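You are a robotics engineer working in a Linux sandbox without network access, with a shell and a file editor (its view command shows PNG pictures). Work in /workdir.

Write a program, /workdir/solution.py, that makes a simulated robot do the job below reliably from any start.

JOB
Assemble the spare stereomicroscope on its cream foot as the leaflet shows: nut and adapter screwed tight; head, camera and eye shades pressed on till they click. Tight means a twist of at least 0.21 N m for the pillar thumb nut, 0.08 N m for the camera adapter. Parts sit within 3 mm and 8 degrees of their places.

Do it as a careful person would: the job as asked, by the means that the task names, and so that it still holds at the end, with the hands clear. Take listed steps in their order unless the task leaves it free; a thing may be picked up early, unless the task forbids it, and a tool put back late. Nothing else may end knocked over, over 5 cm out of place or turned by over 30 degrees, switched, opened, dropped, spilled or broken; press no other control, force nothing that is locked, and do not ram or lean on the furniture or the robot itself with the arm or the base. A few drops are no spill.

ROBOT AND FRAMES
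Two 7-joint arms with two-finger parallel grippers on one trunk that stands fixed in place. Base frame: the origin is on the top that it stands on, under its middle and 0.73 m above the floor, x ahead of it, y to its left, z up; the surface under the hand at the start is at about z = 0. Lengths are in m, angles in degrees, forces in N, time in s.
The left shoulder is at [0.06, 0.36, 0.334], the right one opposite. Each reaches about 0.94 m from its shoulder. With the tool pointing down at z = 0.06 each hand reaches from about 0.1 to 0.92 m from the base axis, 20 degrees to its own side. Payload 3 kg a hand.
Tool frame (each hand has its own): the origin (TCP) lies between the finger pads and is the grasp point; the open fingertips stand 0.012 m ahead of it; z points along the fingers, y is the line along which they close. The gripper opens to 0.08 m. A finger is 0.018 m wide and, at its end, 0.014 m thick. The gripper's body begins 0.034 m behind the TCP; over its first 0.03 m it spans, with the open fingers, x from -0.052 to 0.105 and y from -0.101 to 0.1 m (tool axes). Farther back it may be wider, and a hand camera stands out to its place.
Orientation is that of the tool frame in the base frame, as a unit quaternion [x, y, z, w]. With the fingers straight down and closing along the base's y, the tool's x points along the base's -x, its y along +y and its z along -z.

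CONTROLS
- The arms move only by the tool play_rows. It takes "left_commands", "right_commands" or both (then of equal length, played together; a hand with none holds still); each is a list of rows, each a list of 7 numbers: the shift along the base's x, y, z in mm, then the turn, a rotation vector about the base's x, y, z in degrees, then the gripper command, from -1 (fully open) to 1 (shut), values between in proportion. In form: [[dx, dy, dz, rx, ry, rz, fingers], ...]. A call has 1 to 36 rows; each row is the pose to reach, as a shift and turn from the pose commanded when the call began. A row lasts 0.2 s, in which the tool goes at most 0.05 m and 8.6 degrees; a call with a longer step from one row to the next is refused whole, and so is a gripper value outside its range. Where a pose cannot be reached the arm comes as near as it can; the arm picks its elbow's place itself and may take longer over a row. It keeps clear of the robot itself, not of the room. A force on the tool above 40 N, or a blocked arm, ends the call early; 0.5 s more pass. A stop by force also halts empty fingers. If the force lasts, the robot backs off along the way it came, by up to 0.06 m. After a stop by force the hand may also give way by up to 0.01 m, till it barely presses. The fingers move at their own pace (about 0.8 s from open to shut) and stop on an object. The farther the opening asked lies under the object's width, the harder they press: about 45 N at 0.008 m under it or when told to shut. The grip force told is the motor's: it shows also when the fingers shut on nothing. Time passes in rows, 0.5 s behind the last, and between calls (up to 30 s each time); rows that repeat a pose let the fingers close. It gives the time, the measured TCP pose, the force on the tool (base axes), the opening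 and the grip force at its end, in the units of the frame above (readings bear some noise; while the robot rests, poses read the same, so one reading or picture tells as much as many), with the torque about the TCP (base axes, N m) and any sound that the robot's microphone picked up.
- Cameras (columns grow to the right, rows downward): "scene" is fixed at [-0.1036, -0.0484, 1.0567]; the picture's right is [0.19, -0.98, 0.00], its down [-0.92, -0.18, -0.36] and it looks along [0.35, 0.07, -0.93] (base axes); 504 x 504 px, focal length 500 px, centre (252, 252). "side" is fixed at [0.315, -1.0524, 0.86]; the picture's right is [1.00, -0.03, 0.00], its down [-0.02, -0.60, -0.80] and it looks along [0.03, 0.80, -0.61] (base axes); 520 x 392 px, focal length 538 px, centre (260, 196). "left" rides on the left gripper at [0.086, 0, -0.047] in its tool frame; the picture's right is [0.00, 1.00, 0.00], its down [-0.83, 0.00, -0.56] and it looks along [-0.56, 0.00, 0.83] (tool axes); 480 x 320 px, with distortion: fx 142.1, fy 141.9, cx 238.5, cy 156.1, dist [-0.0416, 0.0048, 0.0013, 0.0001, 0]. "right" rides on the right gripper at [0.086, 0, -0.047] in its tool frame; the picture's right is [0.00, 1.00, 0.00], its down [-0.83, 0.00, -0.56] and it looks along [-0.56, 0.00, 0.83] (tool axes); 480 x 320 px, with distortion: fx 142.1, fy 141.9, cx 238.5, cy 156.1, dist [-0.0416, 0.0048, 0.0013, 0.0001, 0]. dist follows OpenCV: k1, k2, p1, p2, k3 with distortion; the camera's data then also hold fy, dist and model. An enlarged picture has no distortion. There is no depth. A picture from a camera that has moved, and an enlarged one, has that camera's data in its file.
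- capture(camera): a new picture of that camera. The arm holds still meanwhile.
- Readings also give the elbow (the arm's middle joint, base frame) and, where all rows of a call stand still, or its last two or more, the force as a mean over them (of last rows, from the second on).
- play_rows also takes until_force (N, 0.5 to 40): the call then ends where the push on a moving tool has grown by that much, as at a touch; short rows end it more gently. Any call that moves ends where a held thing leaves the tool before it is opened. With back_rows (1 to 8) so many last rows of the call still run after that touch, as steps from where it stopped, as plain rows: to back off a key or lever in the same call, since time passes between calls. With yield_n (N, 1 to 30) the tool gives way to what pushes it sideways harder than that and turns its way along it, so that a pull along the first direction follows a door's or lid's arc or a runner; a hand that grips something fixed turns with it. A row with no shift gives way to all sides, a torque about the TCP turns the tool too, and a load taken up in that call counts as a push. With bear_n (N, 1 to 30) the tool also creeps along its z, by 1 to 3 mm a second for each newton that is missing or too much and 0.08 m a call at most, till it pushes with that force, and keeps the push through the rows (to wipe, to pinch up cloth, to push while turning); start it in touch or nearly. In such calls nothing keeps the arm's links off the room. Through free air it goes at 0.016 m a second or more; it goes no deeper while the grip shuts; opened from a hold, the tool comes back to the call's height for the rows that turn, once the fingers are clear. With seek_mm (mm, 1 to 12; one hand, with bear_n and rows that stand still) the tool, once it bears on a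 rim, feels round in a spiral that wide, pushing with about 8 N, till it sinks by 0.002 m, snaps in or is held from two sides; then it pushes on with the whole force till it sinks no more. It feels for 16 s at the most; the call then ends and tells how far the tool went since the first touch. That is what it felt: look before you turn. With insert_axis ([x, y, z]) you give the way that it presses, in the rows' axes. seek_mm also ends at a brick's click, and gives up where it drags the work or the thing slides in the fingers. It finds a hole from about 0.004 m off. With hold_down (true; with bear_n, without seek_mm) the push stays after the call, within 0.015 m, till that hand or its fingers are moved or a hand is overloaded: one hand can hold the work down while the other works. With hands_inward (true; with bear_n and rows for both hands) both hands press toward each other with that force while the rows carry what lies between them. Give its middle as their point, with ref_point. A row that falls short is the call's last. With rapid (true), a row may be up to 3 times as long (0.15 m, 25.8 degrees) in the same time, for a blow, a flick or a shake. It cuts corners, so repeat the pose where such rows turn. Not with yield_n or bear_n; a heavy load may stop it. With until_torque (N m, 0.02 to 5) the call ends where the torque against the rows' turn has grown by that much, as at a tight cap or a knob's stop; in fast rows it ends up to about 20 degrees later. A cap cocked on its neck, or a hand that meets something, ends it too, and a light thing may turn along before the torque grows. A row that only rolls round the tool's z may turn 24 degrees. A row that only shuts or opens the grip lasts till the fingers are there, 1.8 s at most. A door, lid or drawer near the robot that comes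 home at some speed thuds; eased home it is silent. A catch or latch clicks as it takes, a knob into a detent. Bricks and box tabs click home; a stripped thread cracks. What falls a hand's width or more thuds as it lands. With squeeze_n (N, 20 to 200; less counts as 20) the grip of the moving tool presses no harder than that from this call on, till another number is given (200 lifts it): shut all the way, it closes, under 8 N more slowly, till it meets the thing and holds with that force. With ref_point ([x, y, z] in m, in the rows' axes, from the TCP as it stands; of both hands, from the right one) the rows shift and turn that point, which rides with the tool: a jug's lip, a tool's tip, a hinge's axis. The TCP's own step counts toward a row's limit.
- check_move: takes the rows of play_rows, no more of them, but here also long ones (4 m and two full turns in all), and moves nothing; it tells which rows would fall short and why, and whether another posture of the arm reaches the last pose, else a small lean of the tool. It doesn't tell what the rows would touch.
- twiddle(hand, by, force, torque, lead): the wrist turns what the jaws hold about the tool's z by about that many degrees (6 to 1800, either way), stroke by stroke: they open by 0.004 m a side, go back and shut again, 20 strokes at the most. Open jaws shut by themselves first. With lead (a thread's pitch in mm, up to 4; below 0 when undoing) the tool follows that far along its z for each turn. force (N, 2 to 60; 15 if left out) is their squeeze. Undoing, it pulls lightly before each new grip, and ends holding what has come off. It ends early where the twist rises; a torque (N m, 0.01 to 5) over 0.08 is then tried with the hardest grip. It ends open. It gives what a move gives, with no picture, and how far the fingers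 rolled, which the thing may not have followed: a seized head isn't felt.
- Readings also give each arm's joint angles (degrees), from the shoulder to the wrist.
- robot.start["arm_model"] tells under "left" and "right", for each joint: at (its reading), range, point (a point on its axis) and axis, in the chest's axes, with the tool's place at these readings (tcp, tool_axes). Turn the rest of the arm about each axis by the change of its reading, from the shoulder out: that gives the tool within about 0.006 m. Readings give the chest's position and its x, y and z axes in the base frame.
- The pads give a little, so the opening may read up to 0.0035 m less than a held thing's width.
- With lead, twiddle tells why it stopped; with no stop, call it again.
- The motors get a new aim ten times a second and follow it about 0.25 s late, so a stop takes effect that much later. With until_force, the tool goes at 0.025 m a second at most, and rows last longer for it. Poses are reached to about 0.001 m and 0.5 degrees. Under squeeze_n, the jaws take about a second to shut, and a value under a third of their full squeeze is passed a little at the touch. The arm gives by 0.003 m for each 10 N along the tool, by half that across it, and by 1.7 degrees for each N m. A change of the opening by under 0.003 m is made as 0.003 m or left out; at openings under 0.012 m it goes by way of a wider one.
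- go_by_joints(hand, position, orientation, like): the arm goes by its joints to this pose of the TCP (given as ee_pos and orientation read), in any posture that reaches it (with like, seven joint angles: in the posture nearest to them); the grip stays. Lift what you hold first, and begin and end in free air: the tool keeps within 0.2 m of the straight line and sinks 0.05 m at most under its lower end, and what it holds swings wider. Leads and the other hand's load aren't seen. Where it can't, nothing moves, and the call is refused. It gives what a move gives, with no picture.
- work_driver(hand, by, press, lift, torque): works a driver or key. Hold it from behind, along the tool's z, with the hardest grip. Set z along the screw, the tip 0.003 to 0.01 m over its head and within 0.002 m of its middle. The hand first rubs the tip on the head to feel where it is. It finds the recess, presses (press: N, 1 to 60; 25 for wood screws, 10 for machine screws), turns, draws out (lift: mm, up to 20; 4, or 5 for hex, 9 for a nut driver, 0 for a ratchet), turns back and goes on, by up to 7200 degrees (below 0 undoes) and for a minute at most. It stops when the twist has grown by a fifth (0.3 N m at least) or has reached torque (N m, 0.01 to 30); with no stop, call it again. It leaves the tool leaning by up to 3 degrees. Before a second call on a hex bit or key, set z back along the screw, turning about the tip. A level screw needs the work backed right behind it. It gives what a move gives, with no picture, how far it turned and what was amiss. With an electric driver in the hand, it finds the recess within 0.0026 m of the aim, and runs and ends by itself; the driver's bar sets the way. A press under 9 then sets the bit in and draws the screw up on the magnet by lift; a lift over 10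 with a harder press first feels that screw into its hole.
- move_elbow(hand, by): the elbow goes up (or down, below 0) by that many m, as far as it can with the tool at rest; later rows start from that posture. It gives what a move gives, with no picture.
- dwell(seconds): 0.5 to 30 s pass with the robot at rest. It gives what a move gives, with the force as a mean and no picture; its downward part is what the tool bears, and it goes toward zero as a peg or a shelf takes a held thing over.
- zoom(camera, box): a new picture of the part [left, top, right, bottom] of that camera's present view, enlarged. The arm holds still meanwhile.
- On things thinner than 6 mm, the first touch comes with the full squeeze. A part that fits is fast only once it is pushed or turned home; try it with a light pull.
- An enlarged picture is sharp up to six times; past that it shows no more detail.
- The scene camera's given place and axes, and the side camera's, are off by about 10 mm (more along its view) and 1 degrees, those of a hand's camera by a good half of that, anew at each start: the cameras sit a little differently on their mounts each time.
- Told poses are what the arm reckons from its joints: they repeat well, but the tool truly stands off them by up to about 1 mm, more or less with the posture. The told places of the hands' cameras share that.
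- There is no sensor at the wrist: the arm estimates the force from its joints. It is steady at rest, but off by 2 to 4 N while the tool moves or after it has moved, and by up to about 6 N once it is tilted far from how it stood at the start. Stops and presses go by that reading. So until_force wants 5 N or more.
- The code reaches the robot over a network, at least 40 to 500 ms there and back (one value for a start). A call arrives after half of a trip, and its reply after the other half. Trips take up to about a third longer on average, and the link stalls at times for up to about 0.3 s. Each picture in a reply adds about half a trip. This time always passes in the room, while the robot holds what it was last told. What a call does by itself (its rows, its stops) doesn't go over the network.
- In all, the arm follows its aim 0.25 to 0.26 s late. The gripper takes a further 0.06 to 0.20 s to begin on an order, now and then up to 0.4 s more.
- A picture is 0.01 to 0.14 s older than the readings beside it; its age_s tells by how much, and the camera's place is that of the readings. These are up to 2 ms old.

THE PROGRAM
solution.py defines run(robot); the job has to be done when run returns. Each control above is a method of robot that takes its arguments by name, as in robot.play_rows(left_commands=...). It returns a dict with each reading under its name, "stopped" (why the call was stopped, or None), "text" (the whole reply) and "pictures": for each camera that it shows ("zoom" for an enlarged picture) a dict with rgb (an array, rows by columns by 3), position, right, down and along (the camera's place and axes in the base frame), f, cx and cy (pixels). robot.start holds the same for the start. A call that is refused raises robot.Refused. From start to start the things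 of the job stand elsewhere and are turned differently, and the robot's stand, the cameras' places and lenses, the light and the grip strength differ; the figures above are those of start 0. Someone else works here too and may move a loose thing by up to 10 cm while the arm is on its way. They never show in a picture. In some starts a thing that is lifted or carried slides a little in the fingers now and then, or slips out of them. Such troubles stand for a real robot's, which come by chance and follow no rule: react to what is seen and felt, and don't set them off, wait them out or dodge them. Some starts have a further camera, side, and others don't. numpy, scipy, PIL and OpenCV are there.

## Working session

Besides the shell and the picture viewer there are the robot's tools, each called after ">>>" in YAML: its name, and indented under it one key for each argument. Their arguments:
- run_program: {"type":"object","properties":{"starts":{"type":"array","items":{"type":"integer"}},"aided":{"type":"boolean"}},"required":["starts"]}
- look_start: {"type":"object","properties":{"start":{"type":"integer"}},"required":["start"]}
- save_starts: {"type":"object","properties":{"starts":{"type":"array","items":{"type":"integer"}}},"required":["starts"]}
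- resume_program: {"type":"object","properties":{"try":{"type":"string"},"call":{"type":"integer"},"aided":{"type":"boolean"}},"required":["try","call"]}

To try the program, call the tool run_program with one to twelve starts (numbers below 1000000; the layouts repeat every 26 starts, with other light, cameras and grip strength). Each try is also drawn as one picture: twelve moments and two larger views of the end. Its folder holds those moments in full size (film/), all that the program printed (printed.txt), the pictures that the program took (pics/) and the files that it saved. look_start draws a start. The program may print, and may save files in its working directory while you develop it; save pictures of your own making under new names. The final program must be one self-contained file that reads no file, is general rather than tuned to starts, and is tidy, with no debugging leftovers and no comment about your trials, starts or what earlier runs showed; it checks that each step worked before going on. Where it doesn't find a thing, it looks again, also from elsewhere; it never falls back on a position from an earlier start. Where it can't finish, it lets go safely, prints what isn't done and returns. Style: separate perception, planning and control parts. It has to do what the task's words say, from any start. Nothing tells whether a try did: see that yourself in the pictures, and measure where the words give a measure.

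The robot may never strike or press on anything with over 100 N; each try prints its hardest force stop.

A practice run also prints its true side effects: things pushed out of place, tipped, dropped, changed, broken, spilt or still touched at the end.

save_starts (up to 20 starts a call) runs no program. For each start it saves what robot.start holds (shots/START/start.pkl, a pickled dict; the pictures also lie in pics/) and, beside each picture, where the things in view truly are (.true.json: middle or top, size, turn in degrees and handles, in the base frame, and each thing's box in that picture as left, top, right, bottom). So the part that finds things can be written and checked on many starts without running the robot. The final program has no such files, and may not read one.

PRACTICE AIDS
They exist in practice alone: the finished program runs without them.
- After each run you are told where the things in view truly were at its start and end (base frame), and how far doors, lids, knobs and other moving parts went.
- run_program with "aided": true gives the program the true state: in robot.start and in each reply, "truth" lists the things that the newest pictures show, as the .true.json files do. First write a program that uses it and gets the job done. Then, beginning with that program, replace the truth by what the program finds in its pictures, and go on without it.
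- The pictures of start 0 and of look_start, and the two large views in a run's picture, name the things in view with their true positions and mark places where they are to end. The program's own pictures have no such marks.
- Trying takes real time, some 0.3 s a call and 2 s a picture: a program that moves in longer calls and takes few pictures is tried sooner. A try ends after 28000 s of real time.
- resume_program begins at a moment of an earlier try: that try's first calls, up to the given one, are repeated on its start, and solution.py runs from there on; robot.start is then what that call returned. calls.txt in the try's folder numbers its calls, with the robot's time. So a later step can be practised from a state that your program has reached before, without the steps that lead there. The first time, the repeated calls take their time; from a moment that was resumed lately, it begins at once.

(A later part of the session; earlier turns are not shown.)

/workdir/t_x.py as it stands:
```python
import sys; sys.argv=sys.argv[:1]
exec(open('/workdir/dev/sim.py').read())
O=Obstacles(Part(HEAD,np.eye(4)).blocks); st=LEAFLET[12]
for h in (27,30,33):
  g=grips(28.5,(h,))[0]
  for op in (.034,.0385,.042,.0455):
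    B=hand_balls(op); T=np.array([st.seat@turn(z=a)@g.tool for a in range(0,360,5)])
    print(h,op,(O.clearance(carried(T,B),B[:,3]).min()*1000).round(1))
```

>>> run_program:
  starts: [143,144,145,146,147,148,149,150,151,152,153,154]
  aided: true

```text
start 143: the program ran to its end; ended at 1596 s after 849 calls; force stops 0; side effects: none; picture: runs/079_start143/film.png
truly, at the start (base frame, m): microscope foot middle [0.339, 0.097, 0.076], turned -89.0 degrees; stage disc middle [0.332, 0.283, 0.005], turned -27.0 degrees; stage clip middle [0.066, 0.238, 0.009], turned 139.0 degrees; stage clip middle [0.285, 0.383, 0.009], turned 48.0 degrees; stop collar middle [0.119, 0.143, 0.012], turned 137.0 degrees; focus arm middle [0.449, 0.44, 0.024], turned 16.0 degrees; blue focus wheel middle [0.295, 0.528, 0.01], turned 161.0 degrees; blue focus wheel middle [0.208, 0.35, 0.01], turned -8.0 degrees; yellow-banded light ring middle [0.136, 0.007, 0.018], turned -85.0 degrees; zoom objective middle [0.167, -0.122, 0.044], turned -77.0 degrees; ribbed zoom ring middle [0.185, -0.21, 0.01], turned -90.0 degrees; eyepiece middle [0.099, -0.059, 0.025], turned -166.0 degrees; eyepiece middle [0.252, -0.216, 0.025], turned -17.0 degrees; pillar thumb nut middle [0.214, 0.01, 0.01], turned 165.0 degrees; binocular head middle [0.317, -0.051, 0.035], turned -53.0 degrees; camera adapter middle [0.33, -0.276, 0.015], turned 70.0 degrees
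truly, at the end (base frame, m): microscope foot middle [0.339, 0.097, 0.076], turned -90.0 degrees; stage disc middle [0.313, 0.097, 0.021], turned 108.0 degrees; stage clip middle [0.32, 0.132, 0.029], turned -89.0 degrees; stage clip middle [0.321, 0.06, 0.029], turned 89.0 degrees; stop collar middle [0.396, 0.097, 0.078], turned 91.0 degrees; focus arm middle [0.348, 0.096, 0.114], turned -89.0 degrees; blue focus wheel middle [0.396, 0.065, 0.116], turned 1.0 degrees; blue focus wheel middle [0.396, 0.129, 0.116], turned -179.0 degrees; yellow-banded light ring middle [0.311, 0.096, 0.12], turned 45.0 degrees; zoom objective middle [0.311, 0.096, 0.138], turned 178.0 degrees; ribbed zoom ring middle [0.311, 0.096, 0.158], turned -105.0 degrees; eyepiece middle [0.278, 0.126, 0.236], turned -117.0 degrees; eyepiece middle [0.278, 0.066, 0.236], turned -22.0 degrees; pillar thumb nut middle [0.396, 0.097, 0.147], turned 55.0 degrees; binocular head middle [0.305, 0.096, 0.203], turned -90.0 degrees; camera adapter middle [0.324, 0.096, 0.229], turned -148.0 degrees
stop collar: the stop collar is not where it was
The microscope is assembled.
calls 849 t 1595.8 cpu 199

start 144: the program did not end by itself; ended at 61 s after 61 calls; force stops 0; side effects: none; picture: runs/079_start144/film.png
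truly, at the start (base frame, m): microscope foot middle [0.318, 0.204, 0.076], turned 88.0 degrees; stage clip middle [0.222, 0.368, 0.009], turned 4.0 degrees; stage clip middle [0.144, 0.462, 0.009], turned 64.0 degrees; stop collar middle [0.35, 0.501, 0.012], turned -144.0 degrees; focus arm middle [0.351, 0.379, 0.024], turned 6.0 degrees; blue focus wheel middle [0.313, 0.623, 0.01], turned -160.0 degrees; blue focus wheel middle [0.278, 0.541, 0.01], turned -34.0 degrees; yellow-banded light ring middle [0.151, 0.187, 0.018], turned 118.0 degrees; zoom objective middle [0.29, -0.067, 0.044], turned 51.0 degrees; ribbed zoom ring middle [0.148, -0.154, 0.01], turned 58.0 degrees; eyepiece middle [0.518, -0.189, 0.025], turned -42.0 degrees; eyepiece middle [0.177, 0.089, 0.025], turned -124.0 degrees; pillar thumb nut middle [0.267, 0.415, 0.01], turned -110.0 degrees; binocular head middle [0.332, 0.056, 0.035], turned -117.0 degrees; camera adapter middle [0.498, -0.036, 0.015], turned -49.0 degrees; red camera module middle [0.097, -0.075, 0.017], turned -99.0 degrees
truly, at the end (base frame, m): microscope foot middle [0.318, 0.204, 0.076], turned 88.0 degrees; stage clip middle [0.222, 0.368, 0.009], turned 4.0 degrees; stage clip middle [0.144, 0.462, 0.009], turned 64.0 degrees; stop collar middle [0.35, 0.501, 0.012], turned -144.0 degrees; focus arm middle [0.351, 0.379, 0.024], turned 6.0 degrees; blue focus wheel middle [0.313, 0.623, 0.01], turned -160.0 degrees; blue focus wheel middle [0.278, 0.541, 0.01], turned -34.0 degrees; yellow-banded light ring middle [0.151, 0.187, 0.018], turned 118.0 degrees; zoom objective middle [0.29, -0.067, 0.044], turned 51.0 degrees; ribbed zoom ring middle [0.148, -0.154, 0.01], turned 58.0 degrees; eyepiece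 middle [0.518, -0.189, 0.025], turned -42.0 degrees; eyepiece middle [0.177, 0.089, 0.025], turned -124.0 degrees; pillar thumb nut middle [0.267, 0.415, 0.01], turned -110.0 degrees; binocular head middle [0.332, 0.056, 0.035], turned -117.0 degrees; camera adapter middle [0.498, -0.036, 0.015], turned -49.0 degrees; red camera module middle [0.097, -0.075, 0.017], turned -99.0 degrees

start 145: the program ran to its end; ended at 1632 s after 798 calls; force stops 0; side effects: none; picture: runs/079_start145/film.png
truly, at the start (base frame, m): microscope foot middle [0.37, -0.016, 0.076], turned -75.0 degrees; stage disc middle [0.281, 0.187, 0.005], turned -94.0 degrees; stage clip middle [0.334, 0.277, 0.009], turned -178.0 degrees; stage clip middle [0.143, 0.244, 0.009], turned -178.0 degrees; stop collar middle [0.516, 0.296, 0.012], turned 106.0 degrees; focus arm middle [0.44, 0.163, 0.024], turned 4.0 degrees; blue focus wheel middle [0.162, 0.132, 0.01], turned 43.0 degrees; blue focus wheel middle [0.314, 0.369, 0.01], turned 23.0 degrees; yellow-banded light ring middle [0.185, 0.011, 0.018], turned -77.0 degrees; zoom objective middle [0.266, -0.251, 0.044], turned -74.0 degrees; ribbed zoom ring middle [0.159, -0.261, 0.01], turned 23.0 degrees; eyepiece middle [0.446, -0.347, 0.025], turned -33.0 degrees; eyepiece middle [0.318, -0.394, 0.025], turned 16.0 degrees; pillar thumb nut middle [0.351, 0.185, 0.01], turned 175.0 degrees; binocular head middle [0.392, -0.234, 0.035], turned 8.0 degrees; camera adapter middle [0.195, -0.073, 0.015], turned -107.0 degrees
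truly, at the end (base frame, m): microscope foot middle [0.37, -0.016, 0.076], turned -75.0 degrees; stage disc middle [0.344, -0.023, 0.021], turned 10.0 degrees; stage clip middle [0.361, -0.056, 0.029], turned 105.0 degrees; stage clip middle [0.343, 0.014, 0.029], turned -75.0 degrees; stop collar middle [0.426, -0.002, 0.078], turned 105.0 degrees; focus arm middle [0.379, -0.015, 0.114], turned -75.0 degrees; blue focus wheel middle [0.434, -0.033, 0.116], turned -165.0 degrees; blue focus wheel middle [0.417, 0.029, 0.116], turned 15.0 degrees; yellow-banded light ring middle [0.344, -0.024, 0.12], turned 60.0 degrees; zoom objective middle [0.343, -0.024, 0.138], turned -30.0 degrees; ribbed zoom ring middle [0.344, -0.024, 0.158], turned 4.0 degrees; eyepiece middle [0.318, -0.061, 0.236], turned 59.0 degrees; eyepiece middle [0.304, -0.003, 0.236], turned -88.0 degrees; pillar thumb nut middle [0.425, -0.002, 0.147], turned 46.0 degrees; binocular head middle [0.337, -0.025, 0.203], turned -76.0 degrees; camera adapter middle [0.356, -0.021, 0.229], turned -149.0 degrees
The microscope is assembled.
calls 798 t 1631.4 cpu 159

start 146: the program ran to its end; ended at 2047 s after 830 calls; force stops 0; side effects: none; picture: runs/079_start146/film.png
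truly, at the start (base frame, m): microscope foot middle [0.311, -0.007, 0.076], turned 91.0 degrees; stage disc middle [0.144, 0.24, 0.005], turned 13.0 degrees; stage clip middle [0.278, 0.25, 0.009], turned 37.0 degrees; stage clip middle [0.357, 0.262, 0.009], turned -109.0 degrees; stop collar middle [0.434, -0.161, 0.012], turned -71.0 degrees; focus arm middle [0.308, 0.164, 0.024], turned -81.0 degrees; blue focus wheel middle [0.523, 0.305, 0.01], turned 177.0 degrees; blue focus wheel middle [0.308, 0.332, 0.01], turned 149.0 degrees; yellow-banded light ring middle [0.18, -0.263, 0.018], turned 172.0 degrees; zoom objective middle [0.119, 0.016, 0.044], turned 58.0 degrees; ribbed zoom ring middle [0.269, -0.356, 0.01], turned -133.0 degrees; eyepiece middle [0.291, -0.266, 0.025], turned 78.0 degrees; eyepiece middle [0.423, -0.244, 0.025], turned -42.0 degrees; pillar thumb nut middle [0.208, 0.355, 0.01], turned -40.0 degrees; binocular head middle [0.291, -0.166, 0.035], turned -63.0 degrees; camera adapter middle [0.458, -0.031, 0.015], turned 39.0 degrees
truly, at the end (base frame, m): microscope foot middle [0.311, -0.007, 0.076], turned 91.0 degrees; stage disc middle [0.338, -0.006, 0.021], turned 103.0 degrees; stage clip middle [0.331, -0.043, 0.029], turned 91.0 degrees; stage clip middle [0.329, 0.03, 0.029], turned -88.0 degrees; stop collar middle [0.254, -0.008, 0.078], turned 90.0 degrees; focus arm middle [0.302, -0.008, 0.114], turned 90.0 degrees; blue focus wheel middle [0.254, 0.024, 0.116], turned 180.0 degrees; blue focus wheel middle [0.254, -0.04, 0.116], turned 180.0 degrees; yellow-banded light ring middle [0.338, -0.008, 0.12], turned 145.0 degrees; zoom objective middle [0.338, -0.008, 0.138], turned -58.0 degrees; ribbed zoom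 ring middle [0.338, -0.008, 0.158], turned -149.0 degrees; eyepiece middle [0.372, -0.037, 0.236], turned 80.0 degrees; eyepiece middle [0.371, 0.023, 0.236], turned 151.0 degrees; pillar thumb nut middle [0.254, -0.008, 0.147], turned 6.0 degrees; binocular head middle [0.345, -0.008, 0.203], turned 91.0 degrees; camera adapter middle [0.325, -0.008, 0.229], turned -52.0 degrees
zoom objective: the zoom objective is not where it was
camera adapter: the camera adapter stays 6 mm above its seat
The microscope is assembled.
calls 830 t 2046.4 cpu 260

start 147: the program ran to its end; ended at 2471 s after 1332 calls; force stops 0; side effects: none; picture: runs/079_start147/film.png
truly, at the start (base frame, m): microscope foot middle [0.341, -0.05, 0.076], turned -89.0 degrees; stage disc middle [0.192, 0.027, 0.005], turned 95.0 degrees; stage clip middle [0.117, 0.018, 0.009], turned 120.0 degrees; stage clip middle [0.295, 0.184, 0.009], turned -137.0 degrees; stop collar middle [0.347, 0.085, 0.012], turned -147.0 degrees; focus arm middle [0.369, 0.282, 0.024], turned -87.0 degrees; blue focus wheel middle [0.282, 0.116, 0.01], turned 136.0 degrees; blue focus wheel middle [0.082, 0.176, 0.01], turned -162.0 degrees; yellow-banded light ring middle [0.192, -0.118, 0.018], turned -51.0 degrees; zoom objective middle [0.253, -0.472, 0.044], turned -161.0 degrees; ribbed zoom ring middle [0.22, -0.353, 0.01], turned 21.0 degrees; eyepiece middle [0.201, -0.039, 0.025], turned -21.0 degrees; eyepiece middle [0.394, -0.28, 0.025], turned 19.0 degrees; pillar thumb nut middle [0.225, 0.254, 0.01], turned -76.0 degrees; binocular head middle [0.296, -0.246, 0.035], turned -74.0 degrees; camera adapter middle [0.409, -0.169, 0.015], turned 84.0 degrees
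truly, at the end (base frame, m): microscope foot middle [0.342, -0.05, 0.076], turned -89.0 degrees; stage disc middle [0.315, -0.05, 0.021], turned -71.0 degrees; stage clip middle [0.322, -0.014, 0.029], turned -89.0 degrees; stage clip middle [0.324, -0.086, 0.029], turned 92.0 degrees; stop collar middle [0.399, -0.048, 0.078], turned -89.0 degrees; focus arm middle [0.351, -0.049, 0.114], turned -89.0 degrees; blue focus wheel middle [0.399, -0.08, 0.116], turned 1.0 degrees; blue focus wheel middle [0.398, -0.016, 0.116], turned -179.0 degrees; yellow-banded light ring middle [0.314, -0.049, 0.12], turned 24.0 degrees; zoom objective middle [0.314, -0.05, 0.138], turned 126.0 degrees; ribbed zoom ring middle [0.314, -0.049, 0.158], turned 157.0 degrees; eyepiece middle [0.28, -0.021, 0.236], turned -49.0 degrees; eyepiece middle [0.282, -0.081, 0.236], turned -68.0 degrees; pillar thumb nut middle [0.399, -0.048, 0.147], turned -4.0 degrees; binocular head middle [0.308, -0.05, 0.203], turned -88.0 degrees; camera adapter middle [0.327, -0.049, 0.229], turned 152.0 degrees
stage disc: the right arm was held up: stopped in row 7 (right hand): the held thing left the tool; the commanded pose is now the measured one
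stage clip: the right arm was held up: stopped in row 6 (right hand): the held thing left the tool; the commanded pose is now the measured one
stage clip: the left arm was held up: stopped in row 31 (left hand): the held thing left the tool; the commanded pose is now the measured one
focus arm: the right arm was held up: stopped in row 5 (right hand): the held thing left the tool; the commanded pose is now the measured one
pillar thumb nut: the right arm was held up: stopped in row 14 (right hand): the held thing left the tool; the commanded pose is now the measured one
pillar thumb nut: the left hand has no room for this grip on the pillar thumb nut
eye shade: the right arm was held up: stopped in row 9 (right hand): the held thing left the tool; the commanded pose is now the measured one
The microscope is assembled.
calls 1332 t 2471.3 cpu 550

start 148: the program did not end by itself; ended at 67 s after 66 calls; force stops 0; side effects: none; picture: runs/079_start148/film.png
truly, at the start (base frame, m): microscope foot middle [0.33, 0.167, 0.076], turned -86.0 degrees; stage disc middle [0.181, 0.435, 0.005], turned 163.0 degrees; stage clip middle [0.364, 0.537, 0.009], turned -122.0 degrees; stage clip middle [0.199, 0.346, 0.009], turned -153.0 degrees; stop collar middle [0.37, 0.419, 0.012], turned 170.0 degrees; focus arm middle [0.426, 0.658, 0.024], turned -83.0 degrees; blue focus wheel middle [0.44, 0.384, 0.01], turned -70.0 degrees; blue focus wheel middle [0.044, 0.496, 0.01], turned -86.0 degrees; yellow-banded light ring middle [0.299, 0.338, 0.018], turned 90.0 degrees; zoom objective middle [0.271, -0.101, 0.044], turned 58.0 degrees; ribbed zoom ring middle [0.513, -0.237, 0.01], turned -58.0 degrees; eyepiece middle [0.092, 0.163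, 0.025], turned -160.0 degrees; eyepiece middle [0.198, 0.099, 0.025], turned 97.0 degrees; pillar thumb nut middle [0.294, 0.494, 0.01], turned 2.0 degrees; binocular head middle [0.401, -0.001, 0.035], turned -71.0 degrees; camera adapter middle [0.258, -0.016, 0.015], turned 29.0 degrees
truly, at the end (base frame, m): microscope foot middle [0.33, 0.167, 0.076], turned -86.0 degrees; stage disc middle [0.181, 0.435, 0.005], turned 163.0 degrees; stage clip middle [0.364, 0.537, 0.009], turned -122.0 degrees; stage clip middle [0.199, 0.346, 0.009], turned -153.0 degrees; stop collar middle [0.37, 0.419, 0.012], turned 170.0 degrees; focus arm middle [0.426, 0.658, 0.024], turned -83.0 degrees; blue focus wheel middle [0.44, 0.384, 0.01], turned -70.0 degrees; blue focus wheel middle [0.044, 0.496, 0.01], turned -86.0 degrees; yellow-banded light ring middle [0.299, 0.338, 0.018], turned 90.0 degrees; zoom objective middle [0.271, -0.101, 0.044], turned 58.0 degrees; ribbed zoom ring middle [0.513, -0.237, 0.01], turned -58.0 degrees; eyepiece middle [0.092, 0.163, 0.025], turned -160.0 degrees; eyepiece middle [0.198, 0.099, 0.025], turned 97.0 degrees; pillar thumb nut middle [0.294, 0.494, 0.01], turned 2.0 degrees; binocular head middle [0.401, -0.001, 0.035], turned -71.0 degrees; camera adapter middle [0.258, -0.016, 0.015], turned 29.0 degrees

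start 149: the program ran to its end; ended at 1554 s after 808 calls; force stops 0; side effects: none; picture: runs/079_start149/film.png
truly, at the start (base frame, m): microscope foot middle [0.343, -0.046, 0.076], turned -89.0 degrees; stage disc middle [0.179, -0.03, 0.005], turned -53.0 degrees; stage clip middle [0.493, 0.018, 0.009], turned 83.0 degrees; stage clip middle [0.363, 0.143, 0.009], turned 3.0 degrees; stop collar middle [0.442, 0.165, 0.012], turned -44.0 degrees; focus arm middle [0.271, 0.406, 0.024], turned -178.0 degrees; blue focus wheel middle [0.141, 0.069, 0.01], turned 142.0 degrees; blue focus wheel middle [0.326, 0.201, 0.01], turned 128.0 degrees; yellow-banded light ring middle [0.261, 0.11, 0.018], turned 132.0 degrees; zoom objective middle [0.193, -0.163, 0.044], turned -102.0 degrees; ribbed zoom ring middle [0.206, -0.382, 0.01], turned -62.0 degrees; eyepiece middle [0.456, -0.401, 0.025], turned 111.0 degrees; eyepiece middle [0.418, -0.195, 0.025], turned -160.0 degrees; pillar thumb nut middle [0.423, 0.101, 0.01], turned -109.0 degrees; binocular head middle [0.379, -0.308, 0.035], turned 73.0 degrees; camera adapter middle [0.344, -0.186, 0.015], turned 111.0 degrees
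truly, at the end (base frame, m): microscope foot middle [0.344, -0.046, 0.076], turned -89.0 degrees; stage disc middle [0.317, -0.046, 0.021], turned 143.0 degrees; stage clip middle [0.323, -0.009, 0.029], turned -90.0 degrees; stage clip middle [0.325, -0.082, 0.029], turned 91.0 degrees; stop collar middle [0.4, -0.045, 0.078], turned -89.0 degrees; focus arm middle [0.352, -0.045, 0.114], turned -90.0 degrees; blue focus wheel middle [0.4, -0.012, 0.116], turned 0.0 degrees; blue focus wheel middle [0.401, -0.077, 0.116], turned -180.0 degrees; yellow-banded light ring middle [0.316, -0.045, 0.12], turned 89.0 degrees; zoom objective middle [0.316, -0.045, 0.138], turned -24.0 degrees; ribbed zoom ring middle [0.315, -0.045, 0.158], turned 119.0 degrees; eyepiece middle [0.283, -0.076, 0.236], turned -155.0 degrees; eyepiece middle [0.281, -0.016, 0.236], turned -125.0 degrees; pillar thumb nut middle [0.401, -0.045, 0.147], turned 67.0 degrees; binocular head middle [0.309, -0.045, 0.203], turned -88.0 degrees; camera adapter middle [0.329, -0.045, 0.229], turned -146.0 degrees
The microscope is assembled.
calls 808 t 1553.8 cpu 162

start 150: the program ran to its end; ended at 2171 s after 1028 calls; force stops 1, the hardest at 40 N; side effects: none; picture: runs/079_start150/film.png
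truly, at the start (base frame, m): microscope foot middle [0.334, 0.201, 0.076], turned 159.0 degrees; stage disc middle [0.202, 0.032, 0.005], turned -31.0 degrees; stage clip middle [0.204, 0.367, 0.009], turned -24.0 degrees; stage clip middle [0.193, 0.113, 0.009], turned 22.0 degrees; stop collar middle [0.286, 0.478, 0.012], turned 158.0 degrees; focus arm middle [0.38, 0.491, 0.024], turned 176.0 degrees; blue focus wheel middle [0.348, 0.369, 0.01], turned 155.0 degrees; blue focus wheel middle [0.475, 0.483, 0.01], turned 54.0 degrees; yellow-banded light ring middle [0.462, -0.284, 0.018], turned 40.0 degrees; zoom objective middle [0.349, -0.168, 0.044], turned 169.0 degrees; ribbed zoom ring middle [0.623, -0.073, 0.01], turned 95.0 degrees; eyepiece middle [0.292, 0.022, 0.025], turned -7.0 degrees; eyepiece middle [0.387, -0.076, 0.025], turned 60.0 degrees; pillar thumb nut middle [0.125, 0.472, 0.01], turned 114.0 degrees; binocular head middle [0.402, 0.023, 0.035], turned -3.0 degrees; camera adapter middle [0.465, -0.073, 0.015], turned -164.0 degrees
truly, at the end (base frame, m): microscope foot middle [0.373, 0.175, 0.076], turned 94.0 degrees; stage disc middle [0.401, 0.177, 0.021], turned 74.0 degrees; stage clip middle [0.395, 0.14, 0.029], turned 94.0 degrees; stage clip middle [0.39, 0.213, 0.029], turned -86.0 degrees; stop collar middle [0.317, 0.171, 0.078], turned 94.0 degrees; focus arm middle [0.365, 0.175, 0.114], turned 94.0 degrees; blue focus wheel middle [0.319, 0.139, 0.116], turned -176.0 degrees; blue focus wheel middle [0.315, 0.204, 0.116], turned -176.0 degrees; yellow-banded light ring middle [0.4, 0.177, 0.12], turned -116.0 degrees; zoom objective middle [0.4, 0.177, 0.138], turned 9.0 degrees; ribbed zoom ring middle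 [0.4, 0.177, 0.158], turned -140.0 degrees; eyepiece middle [0.435, 0.149, 0.236], turned -118.0 degrees; eyepiece middle [0.432, 0.209, 0.236], turned -72.0 degrees; pillar thumb nut middle [0.317, 0.171, 0.147], turned 175.0 degrees; binocular head middle [0.407, 0.177, 0.203], turned 94.0 degrees; camera adapter middle [0.387, 0.176, 0.229], turned 20.0 degrees
pillar thumb nut: the left hand has no room for this grip on the pillar thumb nut
The microscope is assembled.
calls 1028 t 2170.5 cpu 252

start 151: the program ran to its end; ended at 2521 s after 1241 calls; force stops 0; side effects: none; picture: runs/079_start151/film.png
truly, at the start (base frame, m): microscope foot middle [0.34, -0.06, 0.076], turned -90.0 degrees; stage disc middle [0.188, 0.367, 0.005], turned 108.0 degrees; stage clip middle [0.271, 0.188, 0.009], turned 11.0 degrees; stage clip middle [0.205, 0.268, 0.009], turned -27.0 degrees; stop collar middle [0.384, 0.197, 0.012], turned -133.0 degrees; focus arm middle [0.435, 0.326, 0.024], turned 17.0 degrees; blue focus wheel middle [0.28, 0.076, 0.01], turned 64.0 degrees; blue focus wheel middle [0.125, 0.056, 0.01], turned 103.0 degrees; yellow-banded light ring middle [0.137, -0.053, 0.018], turned -50.0 degrees; zoom objective middle [0.235, -0.23, 0.044], turned -87.0 degrees; ribbed zoom ring middle [0.152, -0.469, 0.01], turned 87.0 degrees; eyepiece middle [0.483, -0.35, 0.025], turned -52.0 degrees; eyepiece middle [0.361, -0.493, 0.025], turned -128.0 degrees; pillar thumb nut middle [0.341, 0.094, 0.01], turned -175.0 degrees; binocular head middle [0.348, -0.223, 0.035], turned -48.0 degrees; camera adapter middle [0.154, -0.261, 0.015], turned -151.0 degrees
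truly, at the end (base frame, m): microscope foot middle [0.341, -0.059, 0.076], turned -89.0 degrees; stage disc middle [0.314, -0.06, 0.021], turned -57.0 degrees; stage clip middle [0.323, -0.095, 0.029], turned 91.0 degrees; stage clip middle [0.322, -0.023, 0.029], turned -89.0 degrees; stop collar middle [0.398, -0.059, 0.078], turned -90.0 degrees; focus arm middle [0.35, -0.058, 0.114], turned -90.0 degrees; blue focus wheel middle [0.398, -0.027, 0.116], turned 0.0 degrees; blue focus wheel middle [0.398, -0.091, 0.116], turned 180.0 degrees; yellow-banded light ring middle [0.314, -0.059, 0.12], turned 0.0 degrees; zoom objective middle [0.313, -0.059, 0.138], turned -56.0 degrees; ribbed zoom ring middle [0.313, -0.058, 0.158], turned -122.0 degrees; eyepiece middle [0.28, -0.089, 0.236], turned 111.0 degrees; eyepiece middle [0.28, -0.029, 0.236], turned -69.0 degrees; pillar thumb nut middle [0.398, -0.059, 0.147], turned 151.0 degrees; binocular head middle [0.307, -0.059, 0.203], turned -89.0 degrees; camera adapter middle [0.326, -0.059, 0.229], turned -165.0 degrees
focus wheel: the right arm was held up: stopped in row 7 (right hand): the held thing left the tool; the commanded pose is now the measured one
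focus wheel: the right arm was held up: stopped in row 7 (right hand): the held thing left the tool; the commanded pose is now the measured one
light ring: the left arm was held up: stopped in row 7 (left hand): the held thing left the tool; the commanded pose is now the measured one
light ring: the light ring stays 14 mm above its seat
light ring: the light ring stays 15 mm above its seat
camera: the camera is not where it was
The microscope is assembled.
calls 1241 t 2520.8 cpu 443

start 152: the program ran to its end; ended at 1701 s after 858 calls; force stops 0; side effects: none; picture: runs/079_start152/film.png
truly, at the start (base frame, m): microscope foot middle [0.36, -0.049, 0.076], turned -90.0 degrees; stage disc middle [0.314, 0.099, 0.005], turned 108.0 degrees; stage clip middle [0.19, 0.108, 0.009], turned -55.0 degrees; stage clip middle [0.244, 0.089, 0.009], turned -65.0 degrees; stop collar middle [0.235, 0.224, 0.012], turned -138.0 degrees; focus arm middle [0.463, 0.279, 0.024], turned -146.0 degrees; blue focus wheel middle [0.255, 0.287, 0.01], turned 92.0 degrees; blue focus wheel middle [0.069, 0.151, 0.01], turned -90.0 degrees; yellow-banded light ring middle [0.144, -0.128, 0.018], turned 127.0 degrees; zoom objective middle [0.355, -0.507, 0.044], turned -82.0 degrees; ribbed zoom ring middle [0.246, -0.463, 0.01], turned 143.0 degrees; eyepiece middle [0.4, 0.121, 0.025], turned -118.0 degrees; eyepiece middle [0.393, -0.24, 0.025], turned -32.0 degrees; pillar thumb nut middle [0.335, 0.23, 0.01], turned 166.0 degrees; binocular head middle [0.284, -0.229, 0.035], turned -58.0 degrees; camera adapter middle [0.563, -0.454, 0.015], turned 7.0 degrees
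truly, at the end (base frame, m): microscope foot middle [0.361, -0.048, 0.076], turned -89.0 degrees; stage disc middle [0.334, -0.048, 0.021], turned 109.0 degrees; stage clip middle [0.341, -0.013, 0.029], turned -89.0 degrees; stage clip middle [0.342, -0.084, 0.029], turned 91.0 degrees; stop collar middle [0.418, -0.047, 0.078], turned 90.0 degrees; focus arm middle [0.37, -0.048, 0.114], turned -90.0 degrees; blue focus wheel middle [0.418, -0.08, 0.116], turned 180.0 degrees; blue focus wheel middle [0.418, -0.016, 0.116], turned 180.0 degrees; yellow-banded light ring middle [0.334, -0.047, 0.12], turned -180.0 degrees; zoom objective middle [0.334, -0.048, 0.138], turned 159.0 degrees; ribbed zoom ring middle [0.334, -0.048, 0.158], turned -22.0 degrees; eyepiece middle [0.301, -0.078, 0.236], turned -159.0 degrees; eyepiece middle [0.3, -0.018, 0.236], turned 65.0 degrees; pillar thumb nut middle [0.418, -0.048, 0.147], turned 39.0 degrees; binocular head middle [0.327, -0.048, 0.203], turned -89.0 degrees; camera adapter middle [0.347, -0.048, 0.229], turned -165.0 degrees
camera: the camera is not where it was
The microscope is assembled.
calls 858 t 1701.2 cpu 196

start 153: the program did not end by itself; ended at 42 s after 55 calls; force stops 0; side effects: none; picture: runs/079_start153/film.png
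truly, at the start (base frame, m): microscope foot middle [0.327, -0.013, 0.076], turned -88.0 degrees; stage disc middle [0.102, 0.063, 0.005], turned -78.0 degrees; stage clip middle [0.437, 0.196, 0.009], turned 80.0 degrees; stage clip middle [0.251, 0.278, 0.009], turned 67.0 degrees; stop collar middle [0.327, 0.285, 0.012], turned 162.0 degrees; focus arm middle [0.317, 0.167, 0.024], turned -2.0 degrees; blue focus wheel middle [0.187, 0.142, 0.01], turned -33.0 degrees; blue focus wheel middle [0.277, 0.415, 0.01], turned -87.0 degrees; yellow-banded light ring middle [0.138, -0.047, 0.018], turned -103.0 degrees; zoom objective middle [0.33, -0.2, 0.044], turned -145.0 degrees; ribbed zoom ring middle [0.319, -0.338, 0.01], turned -154.0 degrees; eyepiece middle [0.21, -0.352, 0.025], turned 98.0 degrees; eyepiece middle [0.446, -0.095, 0.025], turned -179.0 degrees; pillar thumb nut middle [0.476, 0.397, 0.01], turned 142.0 degrees; binocular head middle [0.448, -0.312, 0.035], turned -66.0 degrees; camera adapter middle [0.419, -0.215, 0.015], turned -89.0 degrees
truly, at the end (base frame, m): microscope foot middle [0.327, -0.013, 0.076], turned -88.0 degrees; stage disc middle [0.102, 0.063, 0.005], turned -78.0 degrees; stage clip middle [0.437, 0.196, 0.009], turned 80.0 degrees; stage clip middle [0.251, 0.278, 0.009], turned 67.0 degrees; stop collar middle [0.327, 0.285, 0.012], turned 162.0 degrees; focus arm middle [0.317, 0.167, 0.024], turned -2.0 degrees; blue focus wheel middle [0.187, 0.142, 0.01], turned -33.0 degrees; blue focus wheel middle [0.277, 0.415, 0.01], turned -87.0 degrees; yellow-banded light ring middle [0.138, -0.047, 0.018], turned -103.0 degrees; zoom objective middle [0.33, -0.2, 0.044], turned -145.0 degrees; ribbed zoom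 ring middle [0.319, -0.338, 0.01], turned -154.0 degrees; eyepiece middle [0.21, -0.352, 0.025], turned 98.0 degrees; eyepiece middle [0.446, -0.095, 0.025], turned -179.0 degrees; pillar thumb nut middle [0.476, 0.397, 0.01], turned 142.0 degrees; binocular head middle [0.448, -0.312, 0.035], turned -66.0 degrees; camera adapter middle [0.419, -0.215, 0.015], turned -89.0 degrees

start 154: the program did not end by itself; ended at 136 s after 108 calls; force stops 0; side effects: none; picture: runs/079_start154/film.png
truly, at the start (base frame, m): microscope foot middle [0.337, 0.09, 0.076], turned -93.0 degrees; stage disc middle [0.234, 0.226, 0.005], turned -63.0 degrees; stage clip middle [0.198, 0.363, 0.009], turned 106.0 degrees; stage clip middle [0.517, 0.536, 0.009], turned 134.0 degrees; stop collar middle [0.129, 0.21, 0.012], turned -73.0 degrees; focus arm middle [0.329, 0.334, 0.024], turned -84.0 degrees; blue focus wheel middle [0.457, 0.43, 0.01], turned 86.0 degrees; blue focus wheel middle [0.314, 0.418, 0.01], turned 156.0 degrees; yellow-banded light ring middle [0.144, 0.001, 0.018], turned 40.0 degrees; zoom objective middle [0.308, -0.356, 0.044], turned 145.0 degrees; ribbed zoom ring middle [0.249, -0.106, 0.01], turned 116.0 degrees; eyepiece middle [0.381, -0.239, 0.025], turned 50.0 degrees; eyepiece middle [0.173, 0.116, 0.025], turned -88.0 degrees; pillar thumb nut middle [0.36, 0.233, 0.01], turned -136.0 degrees; binocular head middle [0.363, -0.063, 0.035], turned -157.0 degrees; camera adapter middle [0.156, -0.106, 0.015], turned -161.0 degrees
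truly, at the end (base frame, m): microscope foot middle [0.337, 0.09, 0.076], turned -93.0 degrees; stage disc middle [0.234, 0.226, 0.005], turned -63.0 degrees; stage clip middle [0.198, 0.363, 0.009], turned 106.0 degrees; stage clip middle [0.517, 0.536, 0.009], turned 134.0 degrees; stop collar middle [0.129, 0.21, 0.012], turned -73.0 degrees; focus arm middle [0.329, 0.334, 0.024], turned -84.0 degrees; blue focus wheel middle [0.457, 0.43, 0.01], turned 86.0 degrees; blue focus wheel middle [0.314, 0.418, 0.01], turned 156.0 degrees; yellow-banded light ring middle [0.144, 0.001, 0.018], turned 40.0 degrees; zoom objective middle [0.308, -0.356, 0.044], turned 145.0 degrees; ribbed zoom ring middle [0.249, -0.106, 0.01], turned 116.0 degrees; eyepiece middle [0.381, -0.239, 0.025], turned 50.0 degrees; eyepiece middle [0.173, 0.116, 0.025], turned -88.0 degrees; pillar thumb nut middle [0.36, 0.233, 0.01], turned -136.0 degrees; binocular head middle [0.363, -0.063, 0.035], turned -157.0 degrees; camera adapter middle [0.156, -0.106, 0.015], turned -161.0 degrees
```

```bash
cd /workdir && for s in 144 148 153 154; do echo "-- $s"; ls -la --time-style=full-iso runs/079_start$s | awk '{print $5,$7,$9}' | tr '\n' ';'; echo; cat runs/079_start$s/printed.txt; tail -2 runs/079_start$s/detail.txt | cut -c1-200; tail -2 runs/079_start$s/calls.txt; done; for s in 143 145 146 147 149 150 151 152; do echo $s $(stat -c %y runs/079_start$s/solution.py | cut -c12-19) $(stat -c %y runs/079_start$s/detail.txt | cut -c12-19); done; free -m; cat /sys/fs/cgroup/memory.events /sys/fs/cgroup/memory.max /sys/fs/cgroup/memory.peak 2>/dev/null; dmesg 2>/dev/null | tail -20 | cut -c1-200; ps aux --sort=-rss | head -8 | cut -c1-200; df -h /workdir /tmp | cat
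```

```text
-- 144
  ;4096 06:58:46.499962640 .;4096 06:57:24.023959161 ..;1065 00:00:00.000000000 calls.txt;0 06:57:12.043958656 detail.txt;4096 06:58:46.003962619 film;1297257 00:00:00.000000000 film.png;4096 06:57:43.868725567 pics;0 06:57:11.335018927 printed.txt;161395 06:57:11.007958933 solution.py;
60 60.5 s zoom
61 60.8 s zoom
-- 148
  ;4096 06:58:43.495962513 .;4096 06:57:24.023959161 ..;1175 00:00:00.000000000 calls.txt;0 06:57:09.287958539 detail.txt;4096 06:58:42.695962479 film;1244922 00:00:00.000000000 film.png;4096 06:57:41.656113344 pics;0 06:57:08.705499676 printed.txt;161395 06:57:08.391363992 solution.py;
65 66.6 s zoom
66 66.9 s zoom
-- 153
  ;4096 06:57:59.803960670 .;4096 06:57:24.023959161 ..;960 00:00:00.000000000 calls.txt;0 06:57:12.327958668 detail.txt;4096 06:57:59.147960642 film;1010988 00:00:00.000000000 film.png;4096 06:57:37.640524802 pics;0 06:57:11.505038339 printed.txt;161395 06:57:10.915161377 solution.py;
54 42.1 s zoom
55 42.2 s zoom
-- 154
  ;4096 06:59:49.195965284 .;4096 06:57:24.023959161 ..;2021 00:00:00.000000000 calls.txt;221 06:59:35.891964723 detail.txt;4096 06:59:47.871965228 film;1263711 00:00:00.000000000 film.png;4096 06:59:34.953438551 pics;0 06:57:21.015959034 printed.txt;161395 06:57:20.716450737 solution.py;
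  miss 6 0.7
cal left True [ 0.9  1.6  4.7 -0.1  0.3  0.1] [338.7  90.3  -0.   -0.   -0.  -92.8]
107 135.5 s go_by_joints
108 135.6 s zoom
143 06:57:24 07:16:55
145 06:57:23 07:16:34
146 06:57:11 07:22:22
147 06:57:23 07:28:53
149 06:56:59 07:15:41
150 06:57:00 07:21:55
151 06:57:01 07:27:55
152 06:57:01 07:17:29
               total        used        free      shared  buff/cache   available
Mem:            3984         388        3262          13         583        3596
Swap:              0           0           0
USER       PID %CPU %MEM    VSZ   RSS TTY      STAT START   TIME COMMAND
root         1  0.4  0.3  68928 15508 ?        S<Ll Dec25   4:11 /process_api --firecracker-init --addr 0.0.0.0:2024 --max-ws-buffer-size 32768 --block-local-connections --log-vsock-port 5002 --contro
agent    17643  0.0  0.1   7112  4212 ?        R    07:29   0:00 ps aux --sort=-rss
agent    17559  0.0  0.0   6216  3468 ?        S    07:29   0:00 bash /dev/fd/3
agent      444  0.0  0.0   6216  3448 ?        Ss   Dec25   0:01 bash /dev/fd/3
agent    17645  0.0  0.0   7696  3372 ?        S    07:29   0:00 cut -c1-200
agent    17644  0.0  0.0   7696  3248 ?        S    07:29   0:00 head -8
Filesystem      Size  Used Avail Use% Mounted on
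/dev/vda        252G  9.6G   72G  12% /
/dev/vda        252G  9.6G   72G  12% /
```

```bash
cd /workdir && wc -l src/*.py && awk 'length > 124 {print FILENAME": "FNR}' src/*.py && cat dev/t_x.py && cat src/c_wsurvey.py
```

```text
   103 src/a_geometry.py
   132 src/b_solids.py
   208 src/b_xkit.py
   312 src/c_vision.py
   163 src/c_wsurvey.py
    95 src/d_kinematics.py
   325 src/e_planning.py
   133 src/f_control.py
   386 src/g_bench.py
   124 src/h_eyes.py
   114 src/i_mover.py
   340 src/j_observer.py
   204 src/k_handler.py
   364 src/l_job.py
  3003 total
src/g_bench.py: 77
import resource
rss('start')
exec(open('/workdir/dev/show.py').read().split("if __name__")[0])
import time
rss('imports')
d='runs/079_start143'; L=pickle.load(open(d+'/log.pkl','rb')); S=pickle.load(open(d+'/state.pkl','rb')); rss('log')
big=[i for i,e in enumerate(L) if e['known'] is not None]; print(big,[L[i]['known'].shape for i in big[:6]])
def view(i):
    e=dict(L[i]); e['rgb']=cv2.imdecode(e['jpg'],1); return View(e,e['pose'],(),e['wood'])
V=[view(i) for i in big[6:12]]; rss('views')
top=bench_top(V); rss('top')
fx=[Part(KN[k],p) for k,p in S['fixtures']]+[Part(FOOT,S['fitted'][0][1])]
F=Finder(V,fx,top); rss('finder'); t=time.time()
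print(F.locate(EASEL,np.eye(4),(top[1,0]-.21,.05),.3,np.arange(-24,25,6))[0]); rss('easel')
F=Finder(V,fx,top); rss('finder2')
P=F.gather([s.kind for s in LEAFLET]); rss('gather %d %.0f s'%(len(P),time.time()-t))
# ======================================================================================
# Perception: finding things in pictures that look down on the bench
# ======================================================================================

def wood_tone(picture):
    """The logarithms of the usual red, green and blue of the bench's wood."""
    tones = np.log(picture["rgb"][picture["known"] > 0] + 8.0)
    return np.median(tones[tones[:, 0] - tones[:, 2] > 0.45], axis=0).astype(np.float32)


def bench_top(views):
    """The lowest and the highest corner of the wooden top, as far as the views show it."""
    spots = []
    for view in views:
        wood = cv2.erode(((view.colouring(GROUNDS)[0] > 0.7) & view.known).astype(np.uint8), np.ones((7, 7), np.uint8))
        spots.append(view.on_level(np.argwhere(wood)[:, ::-1])[:, :2])
    return np.percentile(np.concatenate(spots), (0.2, 99.8), axis=0) + [[-4 * MM], [4 * MM]]


class Finder:
    """Finds parts by their colours and then by their edges. What has been found covers its share of the views."""
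    STRICT, LENIENT, LEAST_MERIT = 0.56, 0.44, 0.22

    def __init__(self, views, known, top):
        self.views = [view.behind(()) for view in views if view.paint_maps.size]
        self.free, self.least_match = [], self.STRICT
        for view in self.views:
            spots = view.on_level(np.indices(view.size).T)[..., :2]
            self.free.append(((spots > top[0]) & (spots < top[1])).all(axis=2))
        self.note(known)

    def note(self, parts):
        self.maps = []
        for view, free in zip(self.views, self.free):
            view.cover = view.cover + [solid for part in parts for solid in part.solids]
            free &= view.open_pixels()
            self.maps.append(np.pad(np.where(free, view.paint_maps - 0.5, 0), ((0, 0), (1, 1), (1, 1))))

    def sweep(self, kind, pose, shifts):
        """The number of a part's patches in the views and, for each shift of it, their surplus of matches."""
        surplus, count = np.zeros(len(shifts)), 1
        for view, maps in zip(self.views, self.maps):
            middle = view.project(transform(pose, kind.centre))
            if (np.abs(middle - view.size / 2) - view.size / 2).max() > (kind.radius + shifts.max()) / MM:
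                continue
            points, paints = view.patches(kind, pose)
            pixels = view.project(points)
            flow = np.array([view.project(points + MM * axis) - pixels for axis in np.eye(3)[:2]]) / MM
            places = (pixels + 1 + (shifts @ flow.reshape(2, -1)).reshape(len(shifts), -1, 2)).astype(int)
            places = np.clip(places, 0, view.size + 1)
            surplus += maps[paints, places[..., 1], places[..., 0]].sum(axis=1)
            count += np.count_nonzero(view.shows(pixels))
        return count, surplus

    def match(self, kind, pose):
        """How well the part's colours match the views, from 0 to 1."""
        count, surplus = self.sweep(kind, pose, np.zeros((1, 2)))
        return 0.5 + surplus[0] / count

    def in_sight(self, part):
        """Whether one of the views shows most of the place where a part was."""
        for view, free in zip(self.views, self.free):
            pixels = view.project(view.patches(part.kind, part.pose)[0])
            columns, rows = np.clip(pixels, 0, view.size - 1).astype(int).T
            if free[rows, columns].mean() > 0.8:
                return True
        return False

    def fit(self, part, doubt):
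        """Fits a part to the edges. The views agree only to a few mm, so each may shift it a little for its support."""
        pose = relocate(self.views, part, (doubt, doubt, 0.3, 0.1, 0.1, doubt)).pose
        fits = [relocate([view], Part(part.kind, pose), (2, 2, 0.3, 0.1, 0.1, 1)) for view in self.views]
        return Fit(pose, sum(fit.count * fit.support for fit in fits) / max(sum(fit.count for fit in fits), 1))

    def confirms(self, part):
        fit = self.fit(part, 3)
        return self.match(part.kind, fit.pose) > self.LENIENT and fit.support > self.LEAST_MERIT

    def scan(self, kind, poses, reach, step):
        """The pose that matches best, among these shifted over the table by up to `reach`."""
        steps = np.arange(-int(reach / step), int(reach / step) + 1) * step
        shifts = np.stack(np.meshgrid(steps, steps), axis=-1).reshape(-1, 2)
        surplus = np.array([self.sweep(kind, pose, shifts)[1] for pose in poses])
        index, best = np.unravel_index(surplus.argmax(), surplus.shape)
        return shift(*shifts[best]) @ poses[index]

    def sharpen(self, kind, rest, pose, step, turning):
        """Improves a rough pose by colours and then by edges. The merit is the product of match and support."""
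        if self.match(kind, pose) < self.least_match - 0.05:
            return 0.0, pose
        while step > 2.5 * MM:
            step /= 2
            swings = np.arange(-2, 3) * np.degrees(step / kind.radius) if turning else (0,)
            upright = pose @ inverse(rest)
            pose = self.scan(kind, [upright @ turn(z=angle) @ rest for angle in swings], 2.1 * step, step)
        if self.match(kind, pose) < self.least_match:
            return 0.0, pose
        fit = self.fit(Part(kind, pose), 5)
        return fit.support * self.match(kind, fit.pose), fit.pose

    def locate(self, kind, rest, spot, reach, turns=None):
        """The merit and the pose of the likeliest fit near a spot. Each quarter of a turn gets its own chance."""
        step = np.clip(kind.radius / 6, 4 * MM, 20 * MM)
        if turns is None:
            period = kind.period if abs(rest[2, 2]) > 0.99 else 360
            turns = np.arange(0, period or 1, np.degrees(2 * step / kind.radius))
        rough = [self.scan(kind, [shift(*spot) @ turn(z=angle) @ rest for angle in quarter], reach, step)
                 for quarter in np.array_split(turns, int(np.ptp(turns) // 90) + 1)]
        best = max(self.match(kind, pose) for pose in rough)
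        return max((self.sharpen(kind, rest, pose, step, len(turns) > 1)
                    for pose in rough if self.match(kind, pose) > best - 0.08), key=lambda fit: fit[0])

    def blobs(self):
        """The patches of foreground over the bench that nothing covers yet, those seen most steeply first."""
        found, square = [], np.ones((7, 7), np.uint8)
        for view, free in zip(self.views, self.free):
            mask = cv2.erode(np.uint8(free), square) * (view.foreground > 0.5)
            mask = cv2.morphologyEx(mask, cv2.MORPH_OPEN, square[:4, :4])
            count, labels, sizes, _ = cv2.connectedComponentsWithStats(mask)
            for label in 1 + np.flatnonzero(sizes[1:, cv2.CC_STAT_AREA] > 110):
                middle, radius = cv2.minEnclosingCircle(cv2.findNonZero(np.uint8(labels == label)))
                spot = view.on_level(middle, 0.02)[:2]
                if radius < 180:
                    found.append((np.linalg.norm(spot - view.eye[:2]), spot, radius * MM))
        return [(spot, radius) for _, spot, radius in sorted(found, key=lambda blob: blob[0])]

    def leftovers(self, kind):
        """The places of the unexplained blobs that are about as large as a part, those most like it in colour first."""
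        spots = []
        for spot, radius in self.blobs():
            if 0.3 < radius / kind.radius < 2 and all(np.linalg.norm(spot - other) > 0.03 for other in spots):
                spots.append(spot)
        poses = [self.scan(kind, [shift(*spot) @ rest for rest in kind.rests], 0.012, 0.004) for spot in spots]
        return [transform(pose, kind.centre)[:2] for pose in sorted(poses, key=lambda pose: -self.match(kind, pose))]

    def candidates(self, kinds, spot, radius, any_rest):
        """Each kind of part that could make a blob, with its merit."""
        for kind in dict.fromkeys(kinds):
            if radius > 0.45 * kind.radius:
                for rest in kind.rests if any_rest else [kind.usual_rest]:
                    merit, pose = self.locate(kind, rest, spot, abs(radius - 0.8 * kind.radius) + 0.008)
                    if merit > self.LEAST_MERIT:
                        yield merit, Part(kind, pose)

    def gather(self, kinds, any_rest=False):
        """As many as can be found of these parts: the plain ones first, then what fits the blobs left over."""
        kinds, found = list(kinds), []
        for self.least_match in (self.STRICT, self.LENIENT):
            tried, before = [], -1
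            while kinds and len(found) > before:
                candidates, before = [], len(found)
                for spot, radius in self.blobs():
                    if all(np.linalg.norm(spot - other) > 0.018 or abs(radius - size) > 0.012 for other, size in tried):
                        tried.append((spot, radius))
                        candidates += self.candidates(kinds, spot, radius, any_rest)
                for _, part in sorted(candidates, key=lambda candidate: -candidate[0]):
                    if part.kind in kinds and not any(part.overlaps(other) for other in found):
                        kinds.remove(part.kind)
                        found.append(part)
                self.note(found[before:])
        return found
```

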